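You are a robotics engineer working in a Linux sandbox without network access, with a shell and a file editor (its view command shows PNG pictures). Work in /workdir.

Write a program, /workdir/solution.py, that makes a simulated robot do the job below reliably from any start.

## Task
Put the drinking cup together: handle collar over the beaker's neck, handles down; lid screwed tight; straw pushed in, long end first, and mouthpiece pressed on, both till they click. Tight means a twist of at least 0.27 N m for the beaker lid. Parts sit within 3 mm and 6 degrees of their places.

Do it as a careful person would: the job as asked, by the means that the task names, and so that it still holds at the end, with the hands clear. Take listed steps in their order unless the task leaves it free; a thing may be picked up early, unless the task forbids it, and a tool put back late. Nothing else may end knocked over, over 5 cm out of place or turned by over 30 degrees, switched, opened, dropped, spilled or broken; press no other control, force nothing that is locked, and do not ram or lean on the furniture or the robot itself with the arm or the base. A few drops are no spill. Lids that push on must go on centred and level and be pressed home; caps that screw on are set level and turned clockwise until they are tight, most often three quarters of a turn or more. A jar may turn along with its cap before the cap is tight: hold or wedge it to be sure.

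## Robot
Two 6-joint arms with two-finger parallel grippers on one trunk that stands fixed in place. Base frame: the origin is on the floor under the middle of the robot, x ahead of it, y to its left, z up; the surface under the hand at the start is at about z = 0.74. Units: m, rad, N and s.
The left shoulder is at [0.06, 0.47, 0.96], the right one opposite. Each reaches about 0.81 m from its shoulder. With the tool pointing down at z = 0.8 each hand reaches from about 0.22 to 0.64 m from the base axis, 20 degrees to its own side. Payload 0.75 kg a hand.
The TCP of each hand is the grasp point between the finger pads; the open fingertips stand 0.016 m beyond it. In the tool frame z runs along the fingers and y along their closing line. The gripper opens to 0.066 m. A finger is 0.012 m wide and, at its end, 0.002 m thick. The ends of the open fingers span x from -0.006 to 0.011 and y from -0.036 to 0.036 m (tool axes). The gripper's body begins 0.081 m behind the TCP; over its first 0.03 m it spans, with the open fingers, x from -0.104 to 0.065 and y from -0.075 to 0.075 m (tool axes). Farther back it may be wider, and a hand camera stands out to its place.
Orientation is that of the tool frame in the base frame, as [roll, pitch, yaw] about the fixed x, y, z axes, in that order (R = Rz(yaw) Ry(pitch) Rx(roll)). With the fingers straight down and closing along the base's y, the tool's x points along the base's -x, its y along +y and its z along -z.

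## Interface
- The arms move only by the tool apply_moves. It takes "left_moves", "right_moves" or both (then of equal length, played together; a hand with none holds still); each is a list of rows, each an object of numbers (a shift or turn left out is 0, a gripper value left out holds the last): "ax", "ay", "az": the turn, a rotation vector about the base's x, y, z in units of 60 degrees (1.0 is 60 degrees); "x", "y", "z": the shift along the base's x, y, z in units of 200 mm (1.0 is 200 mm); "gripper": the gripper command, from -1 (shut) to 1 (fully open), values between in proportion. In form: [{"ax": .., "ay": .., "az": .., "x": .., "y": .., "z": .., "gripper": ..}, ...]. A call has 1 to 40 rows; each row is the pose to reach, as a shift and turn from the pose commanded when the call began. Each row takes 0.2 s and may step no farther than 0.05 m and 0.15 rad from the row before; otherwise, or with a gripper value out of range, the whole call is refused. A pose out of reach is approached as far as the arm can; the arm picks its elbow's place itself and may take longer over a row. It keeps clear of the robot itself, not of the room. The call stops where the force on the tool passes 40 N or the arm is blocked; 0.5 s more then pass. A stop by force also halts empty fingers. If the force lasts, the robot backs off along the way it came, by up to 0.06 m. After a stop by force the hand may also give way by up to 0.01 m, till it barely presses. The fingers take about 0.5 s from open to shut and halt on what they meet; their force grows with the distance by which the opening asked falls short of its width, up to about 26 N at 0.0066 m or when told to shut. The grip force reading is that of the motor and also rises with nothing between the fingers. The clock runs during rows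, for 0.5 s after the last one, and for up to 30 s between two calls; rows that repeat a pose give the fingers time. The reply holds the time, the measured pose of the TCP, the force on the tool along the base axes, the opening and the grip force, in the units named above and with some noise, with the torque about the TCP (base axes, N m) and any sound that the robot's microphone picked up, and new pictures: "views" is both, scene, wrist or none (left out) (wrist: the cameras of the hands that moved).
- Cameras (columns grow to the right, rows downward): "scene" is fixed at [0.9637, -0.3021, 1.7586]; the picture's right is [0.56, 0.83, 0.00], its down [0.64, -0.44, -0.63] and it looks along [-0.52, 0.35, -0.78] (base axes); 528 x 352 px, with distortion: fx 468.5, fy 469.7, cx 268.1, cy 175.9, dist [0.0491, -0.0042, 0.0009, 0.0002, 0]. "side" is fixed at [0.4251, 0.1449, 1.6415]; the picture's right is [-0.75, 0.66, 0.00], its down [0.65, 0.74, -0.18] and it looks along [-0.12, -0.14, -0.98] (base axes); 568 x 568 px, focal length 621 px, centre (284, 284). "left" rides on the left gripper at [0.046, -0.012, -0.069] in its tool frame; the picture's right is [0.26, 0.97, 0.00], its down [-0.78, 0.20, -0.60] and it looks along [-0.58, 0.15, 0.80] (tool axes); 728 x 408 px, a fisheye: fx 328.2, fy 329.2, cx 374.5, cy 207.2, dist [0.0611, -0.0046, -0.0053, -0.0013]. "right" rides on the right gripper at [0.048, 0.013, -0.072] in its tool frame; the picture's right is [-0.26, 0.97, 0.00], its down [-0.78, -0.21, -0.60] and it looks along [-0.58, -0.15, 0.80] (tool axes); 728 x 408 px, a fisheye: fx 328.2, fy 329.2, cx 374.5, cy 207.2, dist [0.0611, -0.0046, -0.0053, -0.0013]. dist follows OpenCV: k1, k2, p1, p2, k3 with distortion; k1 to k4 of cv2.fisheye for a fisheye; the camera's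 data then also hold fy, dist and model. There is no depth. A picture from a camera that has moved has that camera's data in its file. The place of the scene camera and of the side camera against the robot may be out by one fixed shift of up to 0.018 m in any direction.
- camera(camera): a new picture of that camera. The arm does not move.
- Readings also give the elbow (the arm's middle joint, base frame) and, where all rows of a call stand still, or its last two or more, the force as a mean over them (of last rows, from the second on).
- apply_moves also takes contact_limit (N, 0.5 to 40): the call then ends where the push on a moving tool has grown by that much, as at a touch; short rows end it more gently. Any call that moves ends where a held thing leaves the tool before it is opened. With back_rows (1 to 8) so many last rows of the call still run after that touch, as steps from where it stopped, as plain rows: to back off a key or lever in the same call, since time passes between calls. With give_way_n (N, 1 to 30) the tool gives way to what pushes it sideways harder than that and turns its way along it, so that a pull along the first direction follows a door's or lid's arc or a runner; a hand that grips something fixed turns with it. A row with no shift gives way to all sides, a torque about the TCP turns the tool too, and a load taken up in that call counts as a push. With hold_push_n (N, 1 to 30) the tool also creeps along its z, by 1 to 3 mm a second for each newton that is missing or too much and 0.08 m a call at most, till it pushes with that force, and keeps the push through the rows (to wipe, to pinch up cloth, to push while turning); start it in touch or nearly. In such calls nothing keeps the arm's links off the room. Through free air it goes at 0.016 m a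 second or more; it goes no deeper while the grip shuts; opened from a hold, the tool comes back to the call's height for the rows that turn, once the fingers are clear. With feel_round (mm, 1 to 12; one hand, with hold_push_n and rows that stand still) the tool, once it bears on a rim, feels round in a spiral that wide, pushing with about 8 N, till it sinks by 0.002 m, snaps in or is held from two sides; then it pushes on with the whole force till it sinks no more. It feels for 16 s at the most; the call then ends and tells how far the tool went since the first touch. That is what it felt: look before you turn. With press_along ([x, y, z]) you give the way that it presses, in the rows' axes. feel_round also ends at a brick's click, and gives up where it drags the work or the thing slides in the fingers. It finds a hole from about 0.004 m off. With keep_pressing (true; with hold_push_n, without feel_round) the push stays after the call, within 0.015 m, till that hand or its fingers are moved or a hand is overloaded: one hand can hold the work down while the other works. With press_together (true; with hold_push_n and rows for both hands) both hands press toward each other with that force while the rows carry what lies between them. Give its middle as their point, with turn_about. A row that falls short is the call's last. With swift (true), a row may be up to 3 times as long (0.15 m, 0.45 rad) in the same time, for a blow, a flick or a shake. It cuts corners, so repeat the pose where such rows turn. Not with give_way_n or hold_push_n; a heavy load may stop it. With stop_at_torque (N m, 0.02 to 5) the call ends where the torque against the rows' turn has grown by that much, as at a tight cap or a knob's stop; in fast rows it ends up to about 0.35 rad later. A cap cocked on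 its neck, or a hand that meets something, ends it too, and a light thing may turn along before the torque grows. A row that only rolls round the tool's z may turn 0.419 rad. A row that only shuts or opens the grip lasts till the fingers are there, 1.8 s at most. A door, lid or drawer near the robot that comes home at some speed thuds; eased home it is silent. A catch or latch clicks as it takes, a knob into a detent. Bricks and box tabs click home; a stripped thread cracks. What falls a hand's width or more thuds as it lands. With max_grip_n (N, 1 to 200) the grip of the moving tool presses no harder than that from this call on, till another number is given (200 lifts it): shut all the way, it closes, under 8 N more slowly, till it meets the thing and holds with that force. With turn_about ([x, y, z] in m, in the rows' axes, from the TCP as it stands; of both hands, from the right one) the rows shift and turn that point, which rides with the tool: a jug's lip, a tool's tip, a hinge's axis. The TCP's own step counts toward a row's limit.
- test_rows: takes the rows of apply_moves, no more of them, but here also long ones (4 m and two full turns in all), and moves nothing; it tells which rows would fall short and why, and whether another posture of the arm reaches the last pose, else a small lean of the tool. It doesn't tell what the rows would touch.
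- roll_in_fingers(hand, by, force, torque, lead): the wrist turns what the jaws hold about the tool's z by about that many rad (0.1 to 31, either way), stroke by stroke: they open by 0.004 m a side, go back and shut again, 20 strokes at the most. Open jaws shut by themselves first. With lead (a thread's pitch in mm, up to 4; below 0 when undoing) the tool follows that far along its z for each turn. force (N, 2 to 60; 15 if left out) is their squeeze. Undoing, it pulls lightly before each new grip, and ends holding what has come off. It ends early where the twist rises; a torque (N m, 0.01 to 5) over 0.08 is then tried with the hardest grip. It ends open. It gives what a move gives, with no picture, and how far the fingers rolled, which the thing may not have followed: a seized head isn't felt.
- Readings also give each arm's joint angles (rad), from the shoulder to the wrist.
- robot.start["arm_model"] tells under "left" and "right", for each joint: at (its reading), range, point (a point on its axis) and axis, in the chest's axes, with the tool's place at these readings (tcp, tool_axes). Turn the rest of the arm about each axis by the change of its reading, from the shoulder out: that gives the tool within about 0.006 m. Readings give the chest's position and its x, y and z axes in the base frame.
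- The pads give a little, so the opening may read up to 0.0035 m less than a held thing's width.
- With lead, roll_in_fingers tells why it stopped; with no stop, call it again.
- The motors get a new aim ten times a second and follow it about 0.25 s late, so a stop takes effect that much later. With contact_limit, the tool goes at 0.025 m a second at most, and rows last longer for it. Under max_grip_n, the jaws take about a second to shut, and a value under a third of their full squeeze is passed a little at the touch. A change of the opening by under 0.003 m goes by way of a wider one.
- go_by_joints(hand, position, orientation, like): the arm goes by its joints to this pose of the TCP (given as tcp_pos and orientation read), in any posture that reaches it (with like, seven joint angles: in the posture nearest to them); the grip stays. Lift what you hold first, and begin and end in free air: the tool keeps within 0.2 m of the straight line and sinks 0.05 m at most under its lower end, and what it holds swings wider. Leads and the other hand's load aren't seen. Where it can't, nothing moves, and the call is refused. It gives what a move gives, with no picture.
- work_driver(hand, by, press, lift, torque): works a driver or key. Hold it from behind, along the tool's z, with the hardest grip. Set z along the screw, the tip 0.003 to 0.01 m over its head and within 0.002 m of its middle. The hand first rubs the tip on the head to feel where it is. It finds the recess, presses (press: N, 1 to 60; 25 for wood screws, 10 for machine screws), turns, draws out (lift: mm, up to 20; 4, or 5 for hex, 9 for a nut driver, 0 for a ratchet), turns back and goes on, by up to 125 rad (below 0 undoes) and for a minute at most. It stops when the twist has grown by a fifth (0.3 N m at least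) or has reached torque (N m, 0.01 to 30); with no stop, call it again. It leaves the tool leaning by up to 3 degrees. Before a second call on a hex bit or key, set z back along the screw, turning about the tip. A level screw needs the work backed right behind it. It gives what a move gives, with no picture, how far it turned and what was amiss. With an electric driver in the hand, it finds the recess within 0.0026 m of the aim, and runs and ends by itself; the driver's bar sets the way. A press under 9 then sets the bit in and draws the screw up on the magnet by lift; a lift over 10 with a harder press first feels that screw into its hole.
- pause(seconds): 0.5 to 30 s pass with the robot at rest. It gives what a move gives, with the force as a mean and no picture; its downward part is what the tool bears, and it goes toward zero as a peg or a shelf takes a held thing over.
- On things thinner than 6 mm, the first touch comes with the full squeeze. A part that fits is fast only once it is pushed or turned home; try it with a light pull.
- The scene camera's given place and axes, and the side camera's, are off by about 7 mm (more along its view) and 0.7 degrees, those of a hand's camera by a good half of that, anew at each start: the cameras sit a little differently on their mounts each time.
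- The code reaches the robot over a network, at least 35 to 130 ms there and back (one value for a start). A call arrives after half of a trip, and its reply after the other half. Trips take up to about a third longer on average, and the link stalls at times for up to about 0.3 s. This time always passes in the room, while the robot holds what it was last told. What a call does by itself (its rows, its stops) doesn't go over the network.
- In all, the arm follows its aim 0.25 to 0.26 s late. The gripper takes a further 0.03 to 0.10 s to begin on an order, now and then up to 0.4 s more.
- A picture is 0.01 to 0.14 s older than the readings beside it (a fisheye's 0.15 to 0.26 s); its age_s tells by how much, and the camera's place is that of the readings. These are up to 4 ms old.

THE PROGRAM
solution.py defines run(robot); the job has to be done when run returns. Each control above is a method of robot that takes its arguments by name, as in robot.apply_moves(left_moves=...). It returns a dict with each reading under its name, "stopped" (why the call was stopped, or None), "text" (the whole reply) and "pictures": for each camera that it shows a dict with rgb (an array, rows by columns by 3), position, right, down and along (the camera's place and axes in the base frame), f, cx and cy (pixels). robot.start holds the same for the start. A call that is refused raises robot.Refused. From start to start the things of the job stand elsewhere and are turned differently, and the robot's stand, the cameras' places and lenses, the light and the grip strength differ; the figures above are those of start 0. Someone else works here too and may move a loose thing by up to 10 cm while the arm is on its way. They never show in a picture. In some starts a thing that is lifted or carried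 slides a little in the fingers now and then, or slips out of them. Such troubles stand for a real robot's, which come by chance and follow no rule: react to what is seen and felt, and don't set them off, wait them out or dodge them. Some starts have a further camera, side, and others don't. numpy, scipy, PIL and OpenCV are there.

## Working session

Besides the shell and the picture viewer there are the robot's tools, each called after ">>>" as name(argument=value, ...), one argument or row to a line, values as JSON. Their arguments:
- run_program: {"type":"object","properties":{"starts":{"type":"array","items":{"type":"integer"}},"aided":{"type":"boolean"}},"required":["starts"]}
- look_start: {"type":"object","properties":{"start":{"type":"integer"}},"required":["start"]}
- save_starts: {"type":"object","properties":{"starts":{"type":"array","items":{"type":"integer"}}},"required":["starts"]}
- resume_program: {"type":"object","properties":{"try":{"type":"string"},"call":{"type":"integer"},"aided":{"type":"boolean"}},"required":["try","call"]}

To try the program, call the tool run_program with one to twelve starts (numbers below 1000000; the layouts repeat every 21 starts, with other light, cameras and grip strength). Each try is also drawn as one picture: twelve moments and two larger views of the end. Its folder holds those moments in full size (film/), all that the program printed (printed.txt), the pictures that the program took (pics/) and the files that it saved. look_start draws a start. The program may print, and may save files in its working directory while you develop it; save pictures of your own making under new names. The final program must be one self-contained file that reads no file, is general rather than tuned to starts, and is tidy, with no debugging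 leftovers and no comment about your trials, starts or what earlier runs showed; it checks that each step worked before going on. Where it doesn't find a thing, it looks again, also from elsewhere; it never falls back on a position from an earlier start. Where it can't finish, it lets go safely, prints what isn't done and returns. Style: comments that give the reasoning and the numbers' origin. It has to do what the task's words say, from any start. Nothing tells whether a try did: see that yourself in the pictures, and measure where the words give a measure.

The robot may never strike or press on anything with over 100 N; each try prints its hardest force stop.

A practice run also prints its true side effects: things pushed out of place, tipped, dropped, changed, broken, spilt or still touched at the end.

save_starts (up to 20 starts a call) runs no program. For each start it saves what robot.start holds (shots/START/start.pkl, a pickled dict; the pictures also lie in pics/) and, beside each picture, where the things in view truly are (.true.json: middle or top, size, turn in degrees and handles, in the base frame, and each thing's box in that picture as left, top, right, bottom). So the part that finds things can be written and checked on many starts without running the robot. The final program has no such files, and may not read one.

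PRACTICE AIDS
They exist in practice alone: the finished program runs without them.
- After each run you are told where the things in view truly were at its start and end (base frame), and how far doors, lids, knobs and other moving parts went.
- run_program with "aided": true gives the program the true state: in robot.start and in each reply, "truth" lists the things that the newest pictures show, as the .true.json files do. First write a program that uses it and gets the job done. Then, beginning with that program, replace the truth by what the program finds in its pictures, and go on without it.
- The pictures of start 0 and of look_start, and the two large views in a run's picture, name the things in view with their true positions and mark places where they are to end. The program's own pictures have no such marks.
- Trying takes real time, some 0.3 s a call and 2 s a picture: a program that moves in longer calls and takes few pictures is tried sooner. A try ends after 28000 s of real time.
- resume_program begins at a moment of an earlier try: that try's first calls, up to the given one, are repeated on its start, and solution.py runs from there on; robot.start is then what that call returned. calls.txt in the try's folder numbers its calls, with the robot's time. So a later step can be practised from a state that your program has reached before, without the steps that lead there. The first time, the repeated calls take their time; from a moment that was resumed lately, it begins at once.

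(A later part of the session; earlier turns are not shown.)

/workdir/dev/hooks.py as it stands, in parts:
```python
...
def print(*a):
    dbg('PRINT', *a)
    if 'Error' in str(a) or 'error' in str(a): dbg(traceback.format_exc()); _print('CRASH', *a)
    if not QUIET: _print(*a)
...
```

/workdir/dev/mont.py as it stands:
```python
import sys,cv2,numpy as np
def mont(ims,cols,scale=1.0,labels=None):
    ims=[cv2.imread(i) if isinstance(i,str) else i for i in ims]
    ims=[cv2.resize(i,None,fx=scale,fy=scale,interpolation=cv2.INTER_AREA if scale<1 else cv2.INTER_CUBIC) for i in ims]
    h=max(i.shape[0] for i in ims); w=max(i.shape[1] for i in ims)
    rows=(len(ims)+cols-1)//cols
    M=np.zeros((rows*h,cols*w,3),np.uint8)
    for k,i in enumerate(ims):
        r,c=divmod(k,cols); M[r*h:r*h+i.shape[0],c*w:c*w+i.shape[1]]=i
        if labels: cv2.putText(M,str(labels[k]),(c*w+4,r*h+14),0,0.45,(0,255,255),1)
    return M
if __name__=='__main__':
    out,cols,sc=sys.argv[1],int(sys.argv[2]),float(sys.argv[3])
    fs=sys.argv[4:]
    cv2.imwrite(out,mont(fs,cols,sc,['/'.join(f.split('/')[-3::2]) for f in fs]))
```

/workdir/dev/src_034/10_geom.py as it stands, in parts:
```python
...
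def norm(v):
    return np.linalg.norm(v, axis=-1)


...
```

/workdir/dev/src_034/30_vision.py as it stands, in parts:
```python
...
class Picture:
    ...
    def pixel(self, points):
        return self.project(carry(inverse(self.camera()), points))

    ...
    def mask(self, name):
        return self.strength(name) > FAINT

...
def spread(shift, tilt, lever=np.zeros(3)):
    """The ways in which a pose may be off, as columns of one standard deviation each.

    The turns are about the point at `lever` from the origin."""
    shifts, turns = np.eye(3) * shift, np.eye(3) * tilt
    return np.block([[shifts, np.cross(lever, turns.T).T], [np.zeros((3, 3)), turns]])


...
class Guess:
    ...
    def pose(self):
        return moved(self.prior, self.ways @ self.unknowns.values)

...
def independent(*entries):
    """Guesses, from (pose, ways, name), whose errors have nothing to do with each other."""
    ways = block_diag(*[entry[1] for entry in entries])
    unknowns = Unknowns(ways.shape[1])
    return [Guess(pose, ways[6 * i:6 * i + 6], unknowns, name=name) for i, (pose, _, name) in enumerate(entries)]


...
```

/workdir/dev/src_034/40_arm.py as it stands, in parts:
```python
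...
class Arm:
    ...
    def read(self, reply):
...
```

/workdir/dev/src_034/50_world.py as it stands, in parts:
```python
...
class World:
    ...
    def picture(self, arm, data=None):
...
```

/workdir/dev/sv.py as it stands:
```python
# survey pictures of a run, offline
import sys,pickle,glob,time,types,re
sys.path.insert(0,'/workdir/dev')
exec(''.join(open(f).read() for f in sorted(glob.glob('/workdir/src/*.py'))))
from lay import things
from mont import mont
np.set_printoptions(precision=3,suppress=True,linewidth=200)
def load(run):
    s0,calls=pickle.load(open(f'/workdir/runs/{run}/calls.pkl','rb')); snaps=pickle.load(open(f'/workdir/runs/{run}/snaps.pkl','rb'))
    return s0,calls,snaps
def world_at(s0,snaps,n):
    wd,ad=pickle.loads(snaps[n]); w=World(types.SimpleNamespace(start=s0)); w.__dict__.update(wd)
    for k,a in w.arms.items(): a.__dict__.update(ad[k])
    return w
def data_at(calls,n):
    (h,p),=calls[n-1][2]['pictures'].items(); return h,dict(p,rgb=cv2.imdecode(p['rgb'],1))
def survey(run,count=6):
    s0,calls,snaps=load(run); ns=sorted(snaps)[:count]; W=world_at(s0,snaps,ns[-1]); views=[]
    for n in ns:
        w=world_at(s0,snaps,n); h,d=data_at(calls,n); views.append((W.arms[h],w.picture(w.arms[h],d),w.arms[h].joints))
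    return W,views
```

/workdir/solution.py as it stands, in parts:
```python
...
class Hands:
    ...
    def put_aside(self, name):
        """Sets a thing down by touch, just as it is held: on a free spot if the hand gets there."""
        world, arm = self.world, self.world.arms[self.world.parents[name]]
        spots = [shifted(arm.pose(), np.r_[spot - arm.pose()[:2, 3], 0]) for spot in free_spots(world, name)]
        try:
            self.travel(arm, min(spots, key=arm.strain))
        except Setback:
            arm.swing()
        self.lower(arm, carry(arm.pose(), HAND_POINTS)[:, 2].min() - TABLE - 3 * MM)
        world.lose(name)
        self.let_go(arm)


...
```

>>> run_program(
  starts=[8,9,10,12,13,14,15,16],
  aided=true,
)

```text
start 8: the program ran to its end; ended at 990 s after 637 calls; force stops 0; side effects: none; picture: runs/035_start8/film.png
truly, at the start (base frame, m): drinking beaker middle [0.456, 0.035, 0.789], turned 170.0 degrees; handle collar middle [0.567, 0.1, 0.771], turned -78.0 degrees; beaker lid middle [0.466, 0.152, 0.753], turned -14.0 degrees; valve straw middle [0.415, -0.067, 0.808], turned -103.0 degrees; mouthpiece middle [0.405, -0.11, 0.778], turned -103.0 degrees; straw holder middle [0.41, -0.089, 0.756], turned -103.0 degrees; lid middle [0.58, 0.33, 0.9], turned -60.0 degrees; foam ball middle [0.476, -0.201, 0.772], turned -87.0 degrees; tumbler middle [0.445, 0.33, 0.786], turned -90.0 degrees; travel mug middle [0.58, 0.33, 0.816], turned -60.0 degrees; second target rod middle [0.552, -0.196, 0.774], turned to -0.0 degrees (shut 0.0, open 8.0); foam ball middle [0.641, -0.087, 0.772], turned -83.0 degrees; wooden peg middle [0.43, 0.5, 0.77], turned -90.0 degrees; foam ball middle [0.508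, -0.392, 0.773], turned -75.0 degrees; fifth target rod middle [0.567, -0.377, 0.774], turned to 0.0 degrees (shut 0.0, open 8.0); wooden peg middle [0.564, 0.482, 0.776], turned -90.0 degrees
truly, at the end (base frame, m): drinking beaker middle [0.295, 0.04, 0.789], turned 169.0 degrees; handle collar middle [0.294, 0.039, 0.793], turned -89.0 degrees; beaker lid middle [0.295, 0.04, 0.837], turned -167.0 degrees; valve straw middle [0.295, 0.04, 0.824], turned -156.0 degrees; mouthpiece middle [0.295, 0.04, 0.893], turned 19.0 degrees; tumbler middle [0.445, 0.33, 0.786], turned -90.0 degrees; lid middle [0.58, 0.33, 0.9], turned -60.0 degrees; foam ball middle [0.476, -0.201, 0.772], turned -87.0 degrees; foam ball middle [0.508, -0.392, 0.773], turned -75.0 degrees; wooden peg middle [0.43, 0.5, 0.77], turned -90.0 degrees; travel mug middle [0.58, 0.33, 0.816], turned -60.0 degrees; straw holder middle [0.41, -0.089, 0.756], turned -103.0 degrees; second target rod middle [0.552, -0.196, 0.774], turned to -0.0 degrees (shut 0.0, open 8.0); fifth target rod middle [0.567, -0.377, 0.774], turned to 0.0 degrees (shut 0.0, open 8.0); wooden peg middle [0.43, 0.57, 0.77], turned -90.0 degrees; foam ball middle [0.464, -0.588, 0.77], turned -53.0 degrees
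truly, parts that move: second target rod turns from 0 (shut) to 8 (open) degrees: -0 at the start, -0 to -0 on the way, -0 at the end; fifth target rod turns from 0 (shut) to 8 (open) degrees: 0 at the start, 0 to 0 on the way, 0 at the end; first target rod turns from 0 (shut) to 8 (open) degrees: -0 at the start, -0 to -0 on the way, -0 at the end; fourth target rod turns from 0 (shut) to 8 (open) degrees: 0 at the start, 0 to 0 on the way, 0 at the end; fifth servo bracket turns from -1 (shut) to 90 (open) degrees: -1.4 at the start, -1.4 to -1.4 on the way, -1.4 at the end; second servo bracket turns from -1 (shut) to 90 (open) degrees: -1.2 at the start, -1.2 to -1.2 on the way, -1.2 at the end

start 9: the program ran to its end; ended at 1409 s after 961 calls; force stops 1, the hardest at 40 N; side effects: ball came off; picture: runs/035_start9/film.png
truly, at the start (base frame, m): drinking beaker middle [0.263, -0.046, 0.789], turned -77.0 degrees; handle collar middle [0.681, 0.181, 0.771], turned 153.0 degrees; beaker lid middle [0.461, 0.227, 0.753], turned 79.0 degrees; valve straw middle [0.278, 0.11, 0.808], turned -50.0 degrees; mouthpiece middle [0.306, 0.076, 0.778], turned -50.0 degrees; foam ball middle [0.476, -0.101, 0.772], turned -87.0 degrees; lid middle [0.58, 0.43, 0.9], turned -60.0 degrees; straw holder middle [0.292, 0.093, 0.756], turned -50.0 degrees; second target rod middle [0.552, -0.096, 0.774], turned to -0.0 degrees (shut 0.0, open 8.0); tumbler middle [0.445, 0.43, 0.786], turned -90.0 degrees; travel mug middle [0.58, 0.43, 0.816], turned -60.0 degrees; foam ball middle [0.508, -0.292, 0.773], turned -75.0 degrees; foam ball middle [0.641, 0.013, 0.772], turned -83.0 degrees; fifth target rod middle [0.567, -0.277, 0.774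], turned to 0.0 degrees (shut 0.0, open 8.0); first target rod middle [0.701, 0.02, 0.774], turned to -0.0 degrees (shut 0.0, open 8.0); wooden peg middle [0.43, 0.6, 0.77], turned -90.0 degrees
truly, at the end (base frame, m): drinking beaker middle [0.3, -0.082, 0.789], turned -95.0 degrees; handle collar middle [0.301, -0.082, 0.793], turned -141.0 degrees; beaker lid middle [0.3, -0.082, 0.837], turned 147.0 degrees; valve straw middle [0.3, -0.082, 0.824], turned 138.0 degrees; mouthpiece middle [0.3, -0.082, 0.893], turned -18.0 degrees; tumbler middle [0.445, 0.43, 0.786], turned -90.0 degrees; foam ball middle [0.508, -0.292, 0.773], turned -75.0 degrees; lid middle [0.58, 0.43, 0.9], turned -60.0 degrees; straw holder middle [0.292, 0.094, 0.756], turned -51.0 degrees; foam ball middle [0.459, -0.486, 0.77], turned -49.0 degrees; fifth target rod middle [0.567, -0.277, 0.774], turned to 0.0 degrees (shut 0.0, open 8.0); foam ball middle [0.476, -0.101, 0.772], turned -87.0 degrees; fourth target rod middle [0.547, -0.426, 0.77], turned to 0.1 degrees (shut 0.0, open 8.0); travel mug middle [0.58, 0.43, 0.816], turned -60.0 degrees; foam ball middle [0.47, -0.577, 0.783], turned -57.0 degrees; second target rod middle [0.552, -0.096, 0.774], turned to -0.0 degrees (shut 0.0, open 8.0)
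truly, parts that move: second target rod turns from 0 (shut) to 8 (open) degrees: -0 at the start, -0 to -0 on the way, -0 at the end; fifth target rod turns from 0 (shut) to 8 (open) degrees: 0 at the start, 0 to 0 on the way, 0 at the end; first target rod turns from 0 (shut) to 8 (open) degrees: -0 at the start, -0 to 0.1 on the way, 0 at the end; fourth target rod turns from 0 (shut) to 8 (open) degrees: 0 at the start, 0 to 0.1 on the way, 0.1 at the end; sixth target rod turns from 0 (shut) to 8 (open) degrees: 0 at the start, 0 to 0 on the way, 0 at the end; first servo bracket turns from -2 (shut) to 90 (open) degrees: -1.6 at the start, -1.6 to -1.6 on the way, -1.6 at the end; seventh target button slides from 0 (shut) to 3 (open) mm: -0 at the start, -0 to -0 on the way, -0 at the end; fifth servo bracket turns from -1 (shut) to 90 (open) degrees: -1.4 at the start, -1.4 to -1.4 on the way, -1.4 at the end

start 10: the program ran to its end; ended at 1150 s after 741 calls; force stops 0; side effects: none; picture: runs/035_start10/film.png
truly, at the start (base frame, m): drinking beaker middle [0.354, 0.009, 0.789], turned 71.0 degrees; handle collar middle [0.531, 0.133, 0.771], turned -160.0 degrees; beaker lid middle [0.397, 0.2, 0.753], turned -163.0 degrees; valve straw middle [0.381, -0.095, 0.808], turned -79.0 degrees; mouthpiece middle [0.389, -0.138, 0.778], turned -79.0 degrees; straw holder middle [0.385, -0.116, 0.756], turned -79.0 degrees; foam ball middle [0.476, -0.201, 0.772], turned -87.0 degrees; second target rod middle [0.552, -0.196, 0.774], turned to -0.0 degrees (shut 0.0, open 8.0); lid middle [0.58, 0.33, 0.9], turned -60.0 degrees; tumbler middle [0.445, 0.33, 0.786], turned -90.0 degrees; foam ball middle [0.641, -0.087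, 0.772], turned -83.0 degrees; foam ball middle [0.508, -0.392, 0.773], turned -75.0 degrees; travel mug middle [0.58, 0.33, 0.816], turned -60.0 degrees; fifth target rod middle [0.567, -0.377, 0.774], turned to 0.0 degrees (shut 0.0, open 8.0)
truly, at the end (base frame, m): drinking beaker middle [0.296, 0.044, 0.789], turned 65.0 degrees; handle collar middle [0.297, 0.044, 0.793], turned -91.0 degrees; beaker lid middle [0.296, 0.044, 0.837], turned -82.0 degrees; valve straw middle [0.296, 0.044, 0.824], turned 159.0 degrees; mouthpiece middle [0.296, 0.044, 0.893], turned 132.0 degrees; tumbler middle [0.445, 0.33, 0.786], turned -90.0 degrees; lid middle [0.58, 0.33, 0.9], turned -60.0 degrees; foam ball middle [0.476, -0.201, 0.772], turned -87.0 degrees; foam ball middle [0.508, -0.392, 0.773], turned -75.0 degrees; straw holder middle [0.385, -0.117, 0.756], turned -79.0 degrees; wooden peg middle [0.43, 0.5, 0.77], turned -90.0 degrees; travel mug middle [0.58, 0.33, 0.816], turned -60.0 degrees; second target rod middle [0.552, -0.196, 0.774], turned to -0.0 degrees (shut 0.0, open 8.0); fifth target rod middle [0.567, -0.377, 0.774], turned to 0.0 degrees (shut 0.0, open 8.0); wooden peg middle [0.43, 0.57, 0.77], turned -90.0 degrees; foam ball middle [0.464, -0.588, 0.77], turned -53.0 degrees
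truly, parts that move: second target rod turns from 0 (shut) to 8 (open) degrees: -0 at the start, -0 to -0 on the way, -0 at the end; fifth target rod turns from 0 (shut) to 8 (open) degrees: 0 at the start, 0 to 0 on the way, 0 at the end; first target rod turns from 0 (shut) to 8 (open) degrees: -0 at the start, -0 to -0 on the way, -0 at the end; fourth target rod turns from 0 (shut) to 8 (open) degrees: 0 at the start, 0 to 0 on the way, 0 at the end; seventh target button slides from 0 (shut) to 3 (open) mm: -0 at the start, -0 to -0 on the way, -0 at the end; second servo bracket turns from -1 (shut) to 90 (open) degrees: -1.2 at the start, -1.2 to -1.2 on the way, -1.2 at the end; fifth servo bracket turns from -1 (shut) to 90 (open) degrees: -1.4 at the start, -1.4 to -1.4 on the way, -1.4 at the end; first servo bracket turns from -2 (shut) to 90 (open) degrees: -1.6 at the start, -1.6 to -1.6 on the way, -1.6 at the end

start 12: the program ran to its end; ended at 1602 s after 970 calls; force stops 0; side effects: none; picture: runs/035_start12/film.png
truly, at the start (base frame, m): drinking beaker middle [0.394, 0.027, 0.789], turned -105.0 degrees; handle collar middle [0.568, 0.071, 0.771], turned 25.0 degrees; beaker lid middle [0.414, 0.181, 0.753], turned -31.0 degrees; valve straw middle [0.496, -0.07, 0.808], turned -94.0 degrees; mouthpiece middle [0.493, -0.114, 0.778], turned -94.0 degrees; foam ball middle [0.476, -0.201, 0.772], turned -87.0 degrees; straw holder middle [0.494, -0.092, 0.756], turned -94.0 degrees; tumbler middle [0.445, 0.33, 0.786], turned -90.0 degrees; lid middle [0.58, 0.33, 0.9], turned -60.0 degrees; second target rod middle [0.552, -0.196, 0.774], turned to -0.0 degrees (shut 0.0, open 8.0); travel mug middle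 [0.58, 0.33, 0.816], turned -60.0 degrees; foam ball middle [0.641, -0.087, 0.772], turned -83.0 degrees; foam ball middle [0.508, -0.392, 0.773], turned -75.0 degrees; fifth target rod middle [0.567, -0.377, 0.774], turned to 0.0 degrees (shut 0.0, open 8.0); wooden peg middle [0.43, 0.5, 0.77], turned -90.0 degrees
truly, at the end (base frame, m): drinking beaker middle [0.347, 0.022, 0.789], turned -107.0 degrees; handle collar middle [0.347, 0.023, 0.793], turned 114.0 degrees; beaker lid middle [0.347, 0.022, 0.837], turned 96.0 degrees; valve straw middle [0.347, 0.022, 0.824], turned 78.0 degrees; mouthpiece middle [0.454, -0.019, 0.748], turned -177.0 degrees; tumbler middle [0.445, 0.33, 0.786], turned -90.0 degrees; lid middle [0.58, 0.33, 0.9], turned -60.0 degrees; foam ball middle [0.476, -0.201, 0.772], turned -87.0 degrees; foam ball middle [0.508, -0.392, 0.773], turned -75.0 degrees; wooden peg middle [0.43, 0.5, 0.77], turned -90.0 degrees; travel mug middle [0.58, 0.33, 0.816], turned -60.0 degrees; second target rod middle [0.552, -0.196, 0.774], turned to -0.0 degrees (shut 0.0, open 8.0); fifth target rod middle [0.567, -0.377, 0.774], turned to 0.0 degrees (shut 0.0, open 8.0); wooden peg middle [0.43, 0.57, 0.77], turned -90.0 degrees; straw holder middle [0.494, -0.093, 0.756], turned -94.0 degrees; wooden peg middle [0.564, 0.482, 0.776], turned -90.0 degrees
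truly, parts that move: second target rod turns from 0 (shut) to 8 (open) degrees: -0 at the start, -0 to -0 on the way, -0 at the end; fifth target rod turns from 0 (shut) to 8 (open) degrees: 0 at the start, 0 to 0 on the way, 0 at the end; first target rod turns from 0 (shut) to 8 (open) degrees: -0 at the start, -0 to -0 on the way, -0 at the end; fourth target rod turns from 0 (shut) to 8 (open) degrees: 0 at the start, 0 to 0 on the way, 0 at the end; first servo bracket turns from -2 (shut) to 90 (open) degrees: -1.6 at the start, -1.6 to -1.6 on the way, -1.6 at the end; sixth target rod turns from 0 (shut) to 8 (open) degrees: 0 at the start, 0 to 0 on the way, 0 at the end; fifth servo bracket turns from -1 (shut) to 90 (open) degrees: -1.4 at the start, -1.4 to -1.4 on the way, -1.4 at the end; seventh target button slides from 0 (shut) to 3 (open) mm: -0 at the start, -0 to -0 on the way, -0 at the end

start 13: the program ran to its end; ended at 736 s after 462 calls; force stops 1, the hardest at 40 N; side effects: none; picture: runs/035_start13/film.png
truly, at the start (base frame, m): drinking beaker middle [0.352, -0.084, 0.789], turned -4.0 degrees; handle collar middle [0.581, 0.191, 0.771], turned -9.0 degrees; beaker lid middle [0.456, 0.213, 0.753], turned 20.0 degrees; valve straw middle [0.474, 0.054, 0.808], turned -53.0 degrees; mouthpiece middle [0.501, 0.018, 0.778], turned -53.0 degrees; foam ball middle [0.476, -0.101, 0.772], turned -87.0 degrees; straw holder middle [0.488, 0.036, 0.756], turned -53.0 degrees; second target rod middle [0.552, -0.096, 0.774], turned to -0.0 degrees (shut 0.0, open 8.0); foam ball middle [0.508, -0.292, 0.773], turned -75.0 degrees; tumbler middle [0.445, 0.43, 0.786], turned -90.0 degrees; lid middle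 [0.58, 0.43, 0.9], turned -60.0 degrees; fifth target rod middle [0.567, -0.277, 0.774], turned to 0.0 degrees (shut 0.0, open 8.0); foam ball middle [0.641, 0.013, 0.772], turned -83.0 degrees; travel mug middle [0.58, 0.43, 0.816], turned -60.0 degrees
truly, at the end (base frame, m): drinking beaker middle [0.295, -0.019, 0.789], turned -31.0 degrees; handle collar middle [0.296, -0.02, 0.793], turned -54.0 degrees; beaker lid middle [0.295, -0.019, 0.837], turned -16.0 degrees; valve straw middle [0.295, -0.019, 0.824], turned 123.0 degrees; mouthpiece middle [0.295, -0.019, 0.893], turned -70.0 degrees; tumbler middle [0.445, 0.43, 0.786], turned -90.0 degrees; foam ball middle [0.508, -0.292, 0.773], turned -75.0 degrees; lid middle [0.58, 0.43, 0.9], turned -60.0 degrees; foam ball middle [0.465, -0.488, 0.77], turned -53.0 degrees; fifth target rod middle [0.567, -0.277, 0.774], turned to 0.0 degrees (shut 0.0, open 8.0); foam ball middle [0.476, -0.101, 0.772], turned -87.0 degrees; fourth target rod middle [0.547, -0.427, 0.772], turned to 0.0 degrees (shut 0.0, open 8.0); travel mug middle [0.58, 0.43, 0.816], turned -60.0 degrees; foam ball middle [0.47, -0.577, 0.783], turned -57.0 degrees; second target rod middle [0.552, -0.096, 0.774], turned to -0.0 degrees (shut 0.0, open 8.0); sixth target rod middle [0.547, -0.526, 0.783], turned to 0.0 degrees (shut 0.0, open 8.0)
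truly, parts that move: second target rod turns from 0 (shut) to 8 (open) degrees: -0 at the start, -0 to -0 on the way, -0 at the end; fifth target rod turns from 0 (shut) to 8 (open) degrees: 0 at the start, 0 to 0 on the way, 0 at the end; first target rod turns from 0 (shut) to 8 (open) degrees: -0 at the start, -0 to -0 on the way, -0 at the end; fourth target rod turns from 0 (shut) to 8 (open) degrees: 0 at the start, 0 to 0 on the way, 0 at the end; sixth target rod turns from 0 (shut) to 8 (open) degrees: 0 at the start, 0 to 0 on the way, 0 at the end; fifth servo bracket turns from -1 (shut) to 90 (open) degrees: -1.4 at the start, -1.4 to -1.4 on the way, -1.4 at the end; second servo bracket turns from -1 (shut) to 90 (open) degrees: -1.2 at the start, -1.2 to -1.2 on the way, -1.2 at the end

start 14: the program ran to its end; ended at 951 s after 599 calls; force stops 0; side effects: none; picture: runs/035_start14/film.png
truly, at the start (base frame, m): drinking beaker middle [0.421, 0.036, 0.789], turned 91.0 degrees; handle collar middle [0.586, 0.086, 0.771], turned -66.0 degrees; beaker lid middle [0.448, 0.169, 0.753], turned -169.0 degrees; valve straw middle [0.358, -0.087, 0.808], turned -117.0 degrees; mouthpiece middle [0.338, -0.127, 0.778], turned -117.0 degrees; lid middle [0.58, 0.33, 0.9], turned -60.0 degrees; tumbler middle [0.445, 0.33, 0.786], turned -90.0 degrees; travel mug middle [0.58, 0.33, 0.816], turned -60.0 degrees; straw holder middle [0.348, -0.107, 0.756], turned -117.0 degrees; foam ball middle [0.476, -0.201, 0.772], turned -87.0 degrees; foam ball middle [0.641, -0.087, 0.772], turned -83.0 degrees; wooden peg middle [0.43, 0.5, 0.77], turned -90.0 degrees; second target rod middle [0.552, -0.196, 0.774], turned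 to -0.0 degrees (shut 0.0, open 8.0); wooden peg middle [0.564, 0.482, 0.776], turned -90.0 degrees; first target rod middle [0.701, -0.08, 0.774], turned to -0.0 degrees (shut 0.0, open 8.0)
truly, at the end (base frame, m): drinking beaker middle [0.278, 0.16, 0.789], turned 84.0 degrees; handle collar middle [0.278, 0.159, 0.793], turned 6.0 degrees; beaker lid middle [0.278, 0.16, 0.837], turned 28.0 degrees; valve straw middle [0.278, 0.16, 0.824], turned -111.0 degrees; mouthpiece middle [0.278, 0.16, 0.893], turned 119.0 degrees; tumbler middle [0.445, 0.33, 0.786], turned -90.0 degrees; lid middle [0.58, 0.33, 0.9], turned -60.0 degrees; foam ball middle [0.476, -0.201, 0.772], turned -87.0 degrees; straw holder middle [0.348, -0.106, 0.756], turned -116.0 degrees; foam ball middle [0.508, -0.392, 0.773], turned -75.0 degrees; wooden peg middle [0.43, 0.5, 0.77], turned -90.0 degrees; travel mug middle [0.58, 0.33, 0.816], turned -60.0 degrees; second target rod middle [0.552, -0.196, 0.774], turned to -0.0 degrees (shut 0.0, open 8.0); fifth target rod middle [0.567, -0.377, 0.774], turned to 0.0 degrees (shut 0.0, open 8.0); wooden peg middle [0.43, 0.57, 0.77], turned -90.0 degrees; wooden peg middle [0.564, 0.482, 0.776], turned -90.0 degrees
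truly, parts that move: second target rod turns from 0 (shut) to 8 (open) degrees: -0 at the start, -0 to -0 on the way, -0 at the end; first target rod turns from 0 (shut) to 8 (open) degrees: -0 at the start, -0 to -0 on the way, -0 at the end; fifth target rod turns from 0 (shut) to 8 (open) degrees: 0 at the start, 0 to 0 on the way, 0 at the end; fourth target rod turns from 0 (shut) to 8 (open) degrees: 0 at the start, 0 to 0 on the way, 0 at the end; seventh target button slides from 0 (shut) to 3 (open) mm: -0 at the start, -0 to -0 on the way, -0 at the end

start 15: the program ran to its end; ended at 1146 s after 754 calls; force stops 0; side effects: none; picture: runs/035_start15/film.png
truly, at the start (base frame, m): drinking beaker middle [0.353, 0.016, 0.789], turned -173.0 degrees; handle collar middle [0.604, 0.085, 0.771], turned 19.0 degrees; beaker lid middle [0.448, 0.173, 0.753], turned -8.0 degrees; valve straw middle [0.469, -0.068, 0.808], turned -81.0 degrees; mouthpiece middle [0.476, -0.112, 0.778], turned -81.0 degrees; foam ball middle [0.476, -0.201, 0.772], turned -87.0 degrees; straw holder middle [0.472, -0.09, 0.756], turned -81.0 degrees; tumbler middle [0.445, 0.33, 0.786], turned -90.0 degrees; second target rod middle [0.552, -0.196, 0.774], turned to -0.0 degrees (shut 0.0, open 8.0); lid middle [0.58, 0.33, 0.9], turned -60.0 degrees
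truly, at the end (base frame, m): drinking beaker middle [0.299, -0.101, 0.789], turned -179.0 degrees; handle collar middle [0.299, -0.102, 0.793], turned 29.0 degrees; beaker lid middle [0.299, -0.101, 0.837], turned -168.0 degrees; valve straw middle [0.299, -0.101, 0.824], turned 122.0 degrees; mouthpiece middle [0.299, -0.101, 0.893], turned -45.0 degrees; tumbler middle [0.445, 0.33, 0.786], turned -90.0 degrees; lid middle [0.58, 0.33, 0.9], turned -60.0 degrees; foam ball middle [0.476, -0.201, 0.772], turned -87.0 degrees; foam ball middle [0.508, -0.392, 0.773], turned -75.0 degrees; wooden peg middle [0.43, 0.5, 0.77], turned -90.0 degrees; travel mug middle [0.58, 0.33, 0.816], turned -60.0 degrees; second target rod middle [0.552, -0.196, 0.774], turned to -0.0 degrees (shut 0.0, open 8.0); fifth target rod middle [0.567, -0.377, 0.774], turned to 0.0 degrees (shut 0.0, open 8.0); straw holder middle [0.472, -0.09, 0.756], turned -81.0 degrees; wooden peg middle [0.43, 0.57, 0.77], turned -90.0 degrees; foam ball middle [0.465, -0.588, 0.77], turned -53.0 degrees
truly, parts that move: second target rod turns from 0 (shut) to 8 (open) degrees: -0 at the start, -0 to -0 on the way, -0 at the end; first target rod turns from 0 (shut) to 8 (open) degrees: -0 at the start, -0 to -0 on the way, -0 at the end; fifth target rod turns from 0 (shut) to 8 (open) degrees: 0 at the start, 0 to 0 on the way, 0 at the end; first servo bracket turns from -2 (shut) to 90 (open) degrees: -1.6 at the start, -1.6 to -1.6 on the way, -1.6 at the end; fourth target rod turns from 0 (shut) to 8 (open) degrees: 0 at the start, 0 to 0 on the way, 0 at the end; sixth target rod turns from 0 (shut) to 8 (open) degrees: 0 at the start, 0 to 0 on the way, 0 at the end; second servo bracket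 turns from -1 (shut) to 90 (open) degrees: -1.2 at the start, -1.2 to -1.2 on the way, -1.2 at the end; fifth servo bracket turns from -1 (shut) to 90 (open) degrees: -1.4 at the start, -1.4 to -1.4 on the way, -1.4 at the end

start 16: the program ran to its end; ended at 922 s after 579 calls; force stops 0; side effects: none; picture: runs/035_start16/film.png
truly, at the start (base frame, m): drinking beaker middle [0.383, -0.029, 0.789], turned -179.0 degrees; handle collar middle [0.603, 0.1, 0.771], turned 128.0 degrees; beaker lid middle [0.461, 0.102, 0.753], turned 13.0 degrees; valve straw middle [0.499, -0.054, 0.808], turned -99.0 degrees; mouthpiece middle [0.492, -0.098, 0.778], turned -99.0 degrees; foam ball middle [0.526, -0.201, 0.772], turned -87.0 degrees; straw holder middle [0.495, -0.076, 0.756], turned -99.0 degrees; tumbler middle [0.495, 0.33, 0.786], turned -90.0 degrees; second target rod middle [0.602, -0.196, 0.774], turned to -0.0 degrees (shut 0.0, open 8.0); lid middle [0.63, 0.33, 0.9], turned -60.0 degrees; foam ball middle [0.558, -0.392, 0.773], turned -75.0 degrees; travel mug middle [0.63, 0.33, 0.816], turned -60.0 degrees; fifth target rod middle [0.617, -0.377, 0.774], turned to 0.0 degrees (shut 0.0, open 8.0)
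truly, at the end (base frame, m): drinking beaker middle [0.379, -0.03, 0.789], turned 171.0 degrees; handle collar middle [0.379, -0.03, 0.793], turned 94.0 degrees; beaker lid middle [0.379, -0.03, 0.837], turned -169.0 degrees; valve straw middle [0.379, -0.03, 0.824], turned -166.0 degrees; mouthpiece middle [0.379, -0.03, 0.893], turned -94.0 degrees; tumbler middle [0.495, 0.33, 0.786], turned -90.0 degrees; foam ball middle [0.526, -0.201, 0.772], turned -87.0 degrees; lid middle [0.63, 0.33, 0.9], turned -60.0 degrees; wooden peg middle [0.48, 0.5, 0.77], turned -90.0 degrees; foam ball middle [0.558, -0.392, 0.773], turned -75.0 degrees; travel mug middle [0.63, 0.33, 0.816], turned -60.0 degrees; straw holder middle [0.494, -0.075, 0.756], turned -98.0 degrees; second target rod middle [0.602, -0.196, 0.774], turned to -0.0 degrees (shut 0.0, open 8.0); fifth target rod middle [0.617, -0.377, 0.774], turned to 0.0 degrees (shut 0.0, open 8.0); wooden peg middle [0.48, 0.57, 0.77], turned -90.0 degrees; wooden peg middle [0.614, 0.482, 0.776], turned -90.0 degrees
truly, parts that move: second target rod turns from 0 (shut) to 8 (open) degrees: -0 at the start, -0 to -0 on the way, -0 at the end; fifth target rod turns from 0 (shut) to 8 (open) degrees: 0 at the start, 0 to 0 on the way, 0 at the end; first target rod turns from 0 (shut) to 8 (open) degrees: -0 at the start, -0 to -0 on the way, -0 at the end; seventh target button slides from 0 (shut) to 3 (open) mm: -0 at the start, -0 to -0 on the way, -0 at the end; sixth target button slides from 0 (shut) to 3 (open) mm: -0 at the start, -0 to -0 on the way, -0 at the end; first servo bracket turns from -2 (shut) to 90 (open) degrees: -1.6 at the start, -1.6 to -1.6 on the way, -1.6 at the end; second servo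 bracket turns from -1 (shut) to 90 (open) degrees: -1.2 at the start, -1.2 to -1.2 on the way, -1.2 at the end; fourth target rod turns from 0 (shut) to 8 (open) degrees: 0 at the start, 0 to 0 on the way, 0 at the end
```

```bash
cd /workdir && cat dev/src_023/*.py > solution.py; for s in 9 12; do echo "== $s"; grep -E 'PRINT|> take' runs/035_start$s/log.txt | grep -vE 'Setback: dropped' | sed -E 's/PRINT //; s/Setback: //; s/ [0-9]+s\]/]/' | cut -c1-105 | uniq -f1 | tail -$([ $s = 9 ] && echo 62 || echo 16); done; grep -B4 -m1 '40 N' runs/035_start13/log.txt | cut -c1-170
```

```text
== 9
[22] > take collar left c1.1 p30 w22
[39] DROP collar 9.86
[46] DROP collar 23.88
[58] locate collar 3 ('new', None, 180, ([-4., 1., -1.])) col[225. 22.] y56 t180 z0
[58] > take collar right c17.5 p165 w22
[85] > take collar right c5.6 p135 w22
[99] the right hand fell short: stopped in row 10 (right hand): the held thing left the tool; the command
[108] locate collar 3 ('new', None, 179, ([-5., 3., -2.])) col[326. -250.] y129 t180 z0
[108] > take collar right c5.8 p135 w22
[112] the collar isn't where it was
[121] locate collar 3 ('kept', None, 180, ([-6., 1., -3.])) col[315. -303.] y129 t180 z0
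[121] > take collar right c5.1 p135 w22
[144] > take collar right c2.0 p30 w22
[159] DROP collar 23.41
[171] locate collar 3 ('new', None, 77, ([-4., 5., -1.])) col[279. -39.] y125 t77 z-15
[171] > take beaker left c0.2 p15 w53
[193] > take collar right c5.5 p50 w13
[197] the collar isn't where it was
[206] locate collar 3 ('new', None, 65, ([-3., 3., -2.])) col[271. -39.] y124 t65 z-21
[206] > take collar right c4.1 p50 w13
[233] > take collar left c0.5 p15 w22
[291] > take lid left c0.3 p15 w62
[307] DROP lid 24.45
[319] locate lid 3 ('new', None, 180, ([-6., 4., 1.])) lid[580. 36.] y68 t180 z-3
[319] > take beaker left c0.1 p15 w53
[331] the left hand fell short: stopped in row 8 (left hand): the held thing left the tool; the commanded
[337] > take beaker left c0.1 p15 w53
[361] > take lid left c7.7 p135 w62
[370] the left hand fell short: stopped in row 1 (left hand): the force on the tool passed its limit at 4
[374] > take lid left c8.9 p135 w62
[386] the left hand fell short: stopped in row 24 (left hand): the held thing left the tool; the commande
[396] locate lid 3 ('new', None, 157, ([0., 4., 5.])) lid[403. 183.] y30 t178 z0
[396] > take lid left c7.0 p135 w62
[400] the lid isn't where it was
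[410] locate lid 3 ('kept', None, 162, ([-6., -2., 1.])) lid[406. 184.] y30 t159 z-7
[410] > take lid left c6.0 p135 w62
[423] the lid isn't where it was
[433] locate lid 3 ('kept', None, 0, ([-5., 3., 0.])) lid[406. 168.] y26 t0 z0
[433] > take lid left c0.3 p15 w62
[556] > take straw right c0.7 p20 w8
[575] DROP straw 13.48
[586] locate straw 3 ('kept', None, 88, ([-2., 3., 0.])) str[291. -28.] y-56 t88 z-2
[586] > take straw left c3.2 p50 w8
[600] DROP straw 2.74
[614] locate straw 3 ('new', None, 132, ([-4., 2., 2.])) str[280. -164.] y173 t131 z-4
[614] > take straw right c7.3 p120 w8
[641] > take straw left c2.1 p50 w8
[835] the straw won't go on
[846] locate straw 3 ('new', None, 0, ([-2., 2., -1.])) str[404. 192.] y158 t0 z0
[846] > take straw left c0.8 p30 w8
[888] > take mouthpiece right c0.3 p10 w15
[905] DROP mouthpiece 12.77
[917] locate mouthpiece 3 ('kept', None, 0, ([-3., 2., 0.])) mou[385. -18.] y-49 t0 z0
[917] > take mouthpiece left c0.7 p20 w15
== 12
[911] locate mouthpiece 3 ('new', None, 52, ([75., 509., 9.])) mou[454. -19.] y-177 t99 z-2
[911] > take mouthpiece left c1.7 p40 w15
[915] the mouthpiece isn't where it was
[924] locate mouthpiece 3 ('kept', None, 41, ([69., 555., 13.])) mou[454. -19.] y-177 t99 z-2
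[924] > take mouthpiece left c1.5 p30 w15
[928] the mouthpiece isn't where it was
[937] locate mouthpiece 3 ('kept', None, 41, ([66., 602., 13.])) mou[454. -19.] y-177 t99 z-2
[937] > take mouthpiece left c1.3 p30 w15
[941] the mouthpiece isn't where it was
[950] locate mouthpiece 3 ('kept', None, 41, ([69., 603., 13.])) mou[454. -19.] y-177 t99 z-2
[950] > take mouthpiece left c2.0 p50 w15
[952] the mouthpiece isn't where it was
[961] locate mouthpiece 3 ('kept', None, 41, ([68., 603., 13.])) mou[454. -19.] y-177 t99 z-2
[961] > take mouthpiece left c3.3 p30 w15
[965] the mouthpiece isn't where it was
[970] Not done: the mouthpiece isn't fitted.
[79 129s] > park left
[83 145s] look r bea 63/63[-1 1 0] col 116/119[0 1 0] lid 199/200[1 0 1]t180/179 mou 0/2[-1 2 0] MISSING {'holder'} 0.7s
[85 148s] look r bea 46/47[-2 1 0] col 88/91[-1 1 0] lid 224/224[0 0 1]t180/179 MISSING {'holder'} 0.6s
[90 153s] look r bea 30/38[-1 1 0] col 92/96[-1 0 0] lid 197/236[1 0 1]t180/179 MISSING {'holder'} 0.6s
[91 154s]   TEXT apply_moves stops so far: 1, the hardest at 40 N
```

```bash
cd /workdir && n=$(grep -n 'DROP mouth' runs/035_start12/log.txt | cut -d: -f1); tail -n +$n runs/035_start12/log.txt | grep -vE '> (watch|park|recover)' | sed -E 's/ [0-9]+s\]/]/; s/(bea|col|lid|str|hol) [0-9]+\/[0-9]+(\[[^]]*\])?(t[0-9/]+)? //g' | cut -c1-150 | head -24; cat > /tmp/t.py <<'EOF'
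exec(open('/workdir/dev/sv.py').read())
s0,calls,snaps=load('035_start9'); last=None
for n,(k,kw,r) in enumerate(calls,1):
    for t in (r.get('truth') or []) if isinstance(r,dict) else []:
        if t['name']=='foam ball' and abs(t['centre'][1]+.487)<.03:
            if t['centre']!=last: print(n,t['centre'],'prev seen',locals().get('m'))
            last=t['centre']; m=n
EOF
OMP_NUM_THREADS=1 python3 /tmp/t.py
```

```text
[763] PRINT DROP mouthpiece 13.48
[764]   TEXT apply_moves heard: thud
[765] PRINT Setback: dropped
[768] > find mouthpiece
[771] look l MISSING {'mouthpiece'} 0.2s
[773] look l MISSING {'mouthpiece'} 0.2s
[776] look r MISSING {'mouthpiece'} 0.2s
[776] PRINT locate mouthpiece 3 MISSING mou[454. -19.] y-177 t99 z-2
[779] look r MISSING {'mouthpiece'} 0.2s
[781] look r MISSING {'mouthpiece'} 0.2s
[784] look l MISSING {'mouthpiece'} 0.2s
[784] PRINT locate mouthpiece 3 MISSING mou[454. -19.] y-177 t99 z-2
[787] look l MISSING {'mouthpiece'} 0.2s
[789] look l MISSING {'mouthpiece'} 0.5s
[791] look r MISSING {'mouthpiece'} 0.2s
[791] PRINT locate mouthpiece 3 MISSING mou[454. -19.] y-177 t99 z-2
[793] look l MISSING {'mouthpiece'} 0.2s
[796] look l MISSING {'mouthpiece'} 0.2s
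[799] look r MISSING {'mouthpiece'} 0.2s
[799] PRINT locate mouthpiece 3 MISSING mou[454. -19.] y-177 t99 z-2
[801] look r MISSING {'mouthpiece'} 0.2s
[803] look r MISSING {'mouthpiece'} 0.2s
[806] look l MISSING {'mouthpiece'} 0.2s
[806] PRINT locate mouthpiece 3 MISSING mou[454. -19.] y-177 t99 z-2
21 [0.465, -0.488, 0.77] prev seen None
126 [0.464, -0.488, 0.769] prev seen 125
127 [0.462, -0.482, 0.765] prev seen 126
129 [0.462, -0.483, 0.764] prev seen 128
130 [0.461, -0.483, 0.764] prev seen 129
132 [0.459, -0.486, 0.77] prev seen 131
```

```bash
cd /workdir && cat > /tmp/t.py <<'EOF'
exec(open('/workdir/dev/sv.py').read())
s0,calls,snaps=load('035_start9'); w=world_at(s0,snaps,125); c=w.clutter
print('clutter near ball',norm(c[:,:2]-[.465,-.488]).min(), 'y range',c[:,1].min(), w.arms['right'].pose()[:3])
s0,calls,snaps=load('035_start12'); ims=[]
for n in (771,773,776,779,781,784):
    w=world_at(s0,snaps,n); h,d=data_at(calls,n); p=w.picture(w.arms[h],d); p.carrier,=independent((w.arms[h].pose(),spread(0,0),None))
    u=np.rint(p.pixel(np.array([.454,-.019,.748]))).astype(int); im=np.pad(d['rgb'][...,::-1],((60,60),(60,60),(0,0)))[u[1]:u[1]+120,u[0]:u[0]+120]
    m=np.pad(p.mask('mouthpiece'),60)[u[1]:u[1]+120,u[0]:u[0]+120]
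    ims.append(np.vstack([im,np.dstack([m*255]*3).astype(np.uint8)]))
cv2.imwrite('/tmp/a.png',cv2.resize(np.hstack(ims),None,fx=1.7,fy=1.7))
EOF
OMP_NUM_THREADS=1 python3 /tmp/t.py
```

```text
clutter near ball 0.09579861955471512 y range -0.493 [[-0.459  0.774 -0.437  0.365]
 [ 0.551  0.634  0.543 -0.364]
 [ 0.697  0.009 -0.717  0.805]]
```

View /tmp/a.png

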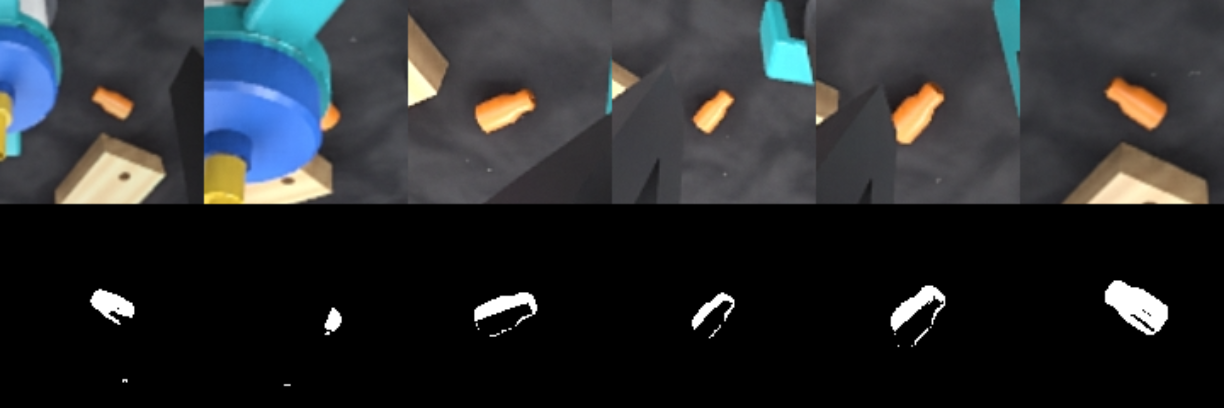

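```bash
cd /workdir && sed -n 1,125p src/30_vision.py | grep -n '' | sed -n '4,62p' | cut -d: -f2-; grep -n "def strength" -A32 src/30_vision.py | head -50; cat >> /tmp/t.py <<'EOF'
for n in (776,779):
    w=world_at(s0,snaps,n); h,d=data_at(calls,n); p=w.picture(w.arms[h],d); p.carrier,=independent((w.arms[h].pose(),spread(0,0),None))
    u=np.rint(p.pixel(np.array([.454,-.019,.748]))).astype(int); print(w.arms[h].grey,d['rgb'][u[1]-6:u[1]+12:2,u[0]].tolist())
EOF
OMP_NUM_THREADS=1 python3 /tmp/t.py | tail -2
```

```text
# The colours of each thing once grey is evened out, from deep shade to overexposure, as a polygon
# of (hue in degrees, saturation in percent). Drawn round the histograms of their pixels.
COLOURS = {
    "lid": ((203, 24), (235, 24), (235, 100), (203, 100)),
    "collar": ((165, 22), (196, 22), (196, 100), (165, 100)),
    "mouthpiece": ((6, 45), (26, 45), (32, 57), (36, 60), (35, 100), (6, 100)),
    "straw": ((36, 100), (38, 57), (43, 44), (52, 38), (66, 33), (66, 100)),
    "holder": ((27, 18), (28, 45), (33, 55), (38, 55), (43, 42), (52, 36), (63, 32), (63, 10), (45, 14)),
    "ball": ((285, 20), (340, 20), (340, 100), (285, 100)),
}
PALETTES = {name: cv2.fillPoly(np.zeros((101, 361), np.uint8), [np.int32(corners)], 1)
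            for name, corners in COLOURS.items()}
FAINT = 13  # Grey levels of colour that the pictures' grain stays under.


class Picture:
    """A picture with its lens. The camera sits at `mount` on the Guess `carrier`."""

    def __init__(self, data, carrier, mount, grey, blinds=()):
        self.carrier, self.mount = carrier, mount
        self.focal = np.array([data["f"], data.get("fy", data["f"])])
        self.centre = np.array([data["cx"], data["cy"]])
        self.fisheye = data.get("model") == "fisheye"
        radial = list(data.get("dist", [0, 0]))[:4 if self.fisheye else 2]
        self.bend = np.array(radial[::-1] + [1.0])
        self.rgb = data["rgb"].astype(np.float32)
        self.size = np.array(self.rgb.shape[1::-1])
        even = np.where(self.rgb > 250, 1, np.minimum(self.rgb * grey.mean() / grey / 255, 1))
        self.hsv = cv2.cvtColor(even.astype(np.float32), cv2.COLOR_RGB2HSV)
        self.strengths = {}
        self.blinds = self.draw(blinds, inverse(mount))

    def camera(self):
        return self.carrier.world() @ self.mount

    def seen_from(self, pose):
        return inverse(self.camera()) @ pose

    def project(self, points):
        """Pixels of points that are given in the camera's axes."""
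        off = np.hypot(points[..., 0], points[..., 1]) + 1e-12
        depth = points[..., 2]
        t = np.minimum(np.arctan2(off, depth) if self.fisheye else off / np.maximum(depth, 1e-3), 1.5)
        return points[..., :2] * (t * np.polyval(self.bend, t * t) / off)[..., None] * self.focal + self.centre

    def pixel(self, points):
        return self.project(carry(inverse(self.camera()), points))

    def ray(self, pixel):
        """The direction, in the base frame, in which a pixel looks."""
        flat = (np.asarray(pixel) - self.centre) / self.focal
        t = bent = norm(flat)
        for _ in range(8):
            t = bent / np.polyval(self.bend, t * t)
        t = t if self.fisheye else np.arctan(t)
        return self.camera()[:3, :3] @ np.r_[unit(flat) * np.sin(t), np.cos(t)]

    def point_at_height(self, pixel, height):
69:    def strength(self, name):
70-        """How strongly each pixel shows the thing's colour, in grey levels; 0 where it doesn't."""
71-        if name not in self.strengths:
72-            hue, saturation, bright = cv2.split(self.hsv)
73-            if name == "beaker":  # The table and the beaker's grey foot stay under about 100 grey levels.
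74-                value = np.maximum(255 * bright * (1 - saturation) - 85, 0) * (saturation < 0.2)
75-            else:
76-                value = 255 * bright * saturation * PALETTES[name][np.int32(100 * saturation), np.int32(hue)]
77-            self.strengths[name] = value.astype(np.float32)
78-        return self.strengths[name]
79-
80-    def mask(self, name):
81-        return self.strength(name) > FAINT
82-
83-    def draw(self, shape, pose):
84-        """Rough distance image of a shape (pose in the camera's axes); infinite beside it."""
85-        image = np.full(self.rgb.shape[:2], np.inf, np.float32)
86-        pieces = [carry(pose, piece) for piece in shape]
87-        for distance, piece in sorted(((norm(p.mean(0)), p) for p in pieces), key=lambda item: -item[0]):
88-            if piece[:, 2].max() > 0:
89-                hull = cv2.convexHull(np.rint(self.project(piece) * 16).astype(np.int32))
90-                cv2.fillConvexPoly(image, hull, float(distance), shift=4)
91-        return image
92-
93-    def outline(self, shape, pose, spacing=3.0):
94-        """Points of a shape (in its own axes) on its outline, and the outward normals there."""
95-        points, flats, normals, sides, starts = [], [], [], [], [0]
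96-        for piece in shape:
97-            flat = self.project(carry(pose, piece))
98-            loop = cv2.convexHull(flat.astype(np.float32), returnPoints=False)[:, 0]
99-            loop = np.r_[loop, loop[0]]
100-            steps = np.diff(flat[loop], axis=0)
101-            outward = unit(steps[:, ::-1] * [1, -1])
[68. 67. 71.] [[48, 26, 18], [184, 102, 47], [248, 141, 52], [255, 177, 92], [255, 206, 129], [248, 208, 129], [255, 235, 165], [255, 252, 188], [253, 215, 143]]
[68. 67. 71.] [[54, 43, 44], [89, 49, 28], [219, 137, 70], [252, 171, 78], [255, 206, 121], [255, 216, 135], [250, 219, 140], [255, 249, 176], [255, 240, 166]]
```

```bash
cd /workdir && grep -n "def edges" -A24 src/30_vision.py | cut -d- -f2-; grep -n "def find_clutter" -A28 src/55_clutter.py | cut -d- -f2-
```

```text
118:    def edges(self, name, pixels, normals, reach):
        """How far along each normal the thing's colour ends, whether such an end was found, and
        where none can be told."""
        steps = np.arange(-reach - 3, reach + 3.1, 0.5)
        where = pixels[:, None] + normals[:, None] * steps[:, None]
        rgb, strength = sample(self.rgb, where), sample(self.strength(name), where)
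        slope = norm(rgb[:, 7:-5] - rgb[:, 5:-7]) + 0.5 * norm(rgb[:, 8:-4] - rgb[:, 4:-8])
        inside, outside = strength[:, 2:-10], strength[:, 11:-1]
        is_end = (inside > FAINT) & (outside < 0.35 * inside)
        offsets, found = peaks(slope, is_end & (slope > 12), steps[6:-6])
        # White has its like in walls and windows, other colours fade under glare, and all in deep shade.
        doubt = strength[:, -1] > FAINT if name == "beaker" else rgb[:, :5].min(2).mean(1) > 150
        doubt |= rgb[:, 4:9].max(2).min(1) < 25
        return offsets, found, ~found & doubt


def sample(image, pixels, how=cv2.INTER_LINEAR):
    return cv2.remap(image, pixels.astype(np.float32), None, how, borderMode=cv2.BORDER_REPLICATE)


def peaks(values, allowed, steps):
    """Per row, the place of the best allowed local maximum (near ones preferred), if there is one."""
    before, middle, after = values[:, :-2], values[:, 1:-1], values[:, 2:]
    score = (middle * (middle >= before) * (middle > after) * allowed[:, 1:-1]
             * np.exp(-(steps[1:-1] / steps[-1]) ** 2))
53:def find_clutter(world, pictures):
    """Points on the vessels and balls that these pictures show."""
    known = [name for name in world.poses if name not in world.missing]
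    for picture in pictures:
        balls = cv2.morphologyEx(picture.mask("ball").astype(np.uint8), cv2.MORPH_OPEN, np.ones((7, 7)))
        picture.blinds = np.where(balls, 0, picture.blinds)
        world.block_out(picture, known)
    free = np.all([norm(GRID - world.place(name)[:2]) > 55 * MM for name in known], axis=0)
    dome = [(BALL / MM * np.sin(a), BALL / MM * np.cos(a)) for a in np.linspace(0.1, 2, 7)]
    clouds = [np.vstack(lathe(dome)) + middle for middle in find_balls(pictures)]
    for rings in VESSELS:
        scores, top = vessel_scores(pictures, rings) * free, rings[0][1] + 1
        # The table's own mottling stays under 0.15. A close runner-up is kept clear of as well.
        least = max(0.15, 0.8 * scores.max())
        while scores.max() > least:
            place = GRID.reshape(-1, 2)[scores.argmax()]
            clouds.append(np.vstack(lathe([(41, 0), (41, top), (26, top + 1), (11, top + 2)])) + [*place, TABLE])
            scores[norm(GRID - place) < 60 * MM] = 0
    return thinned(np.vstack([world.clutter] + clouds))
```

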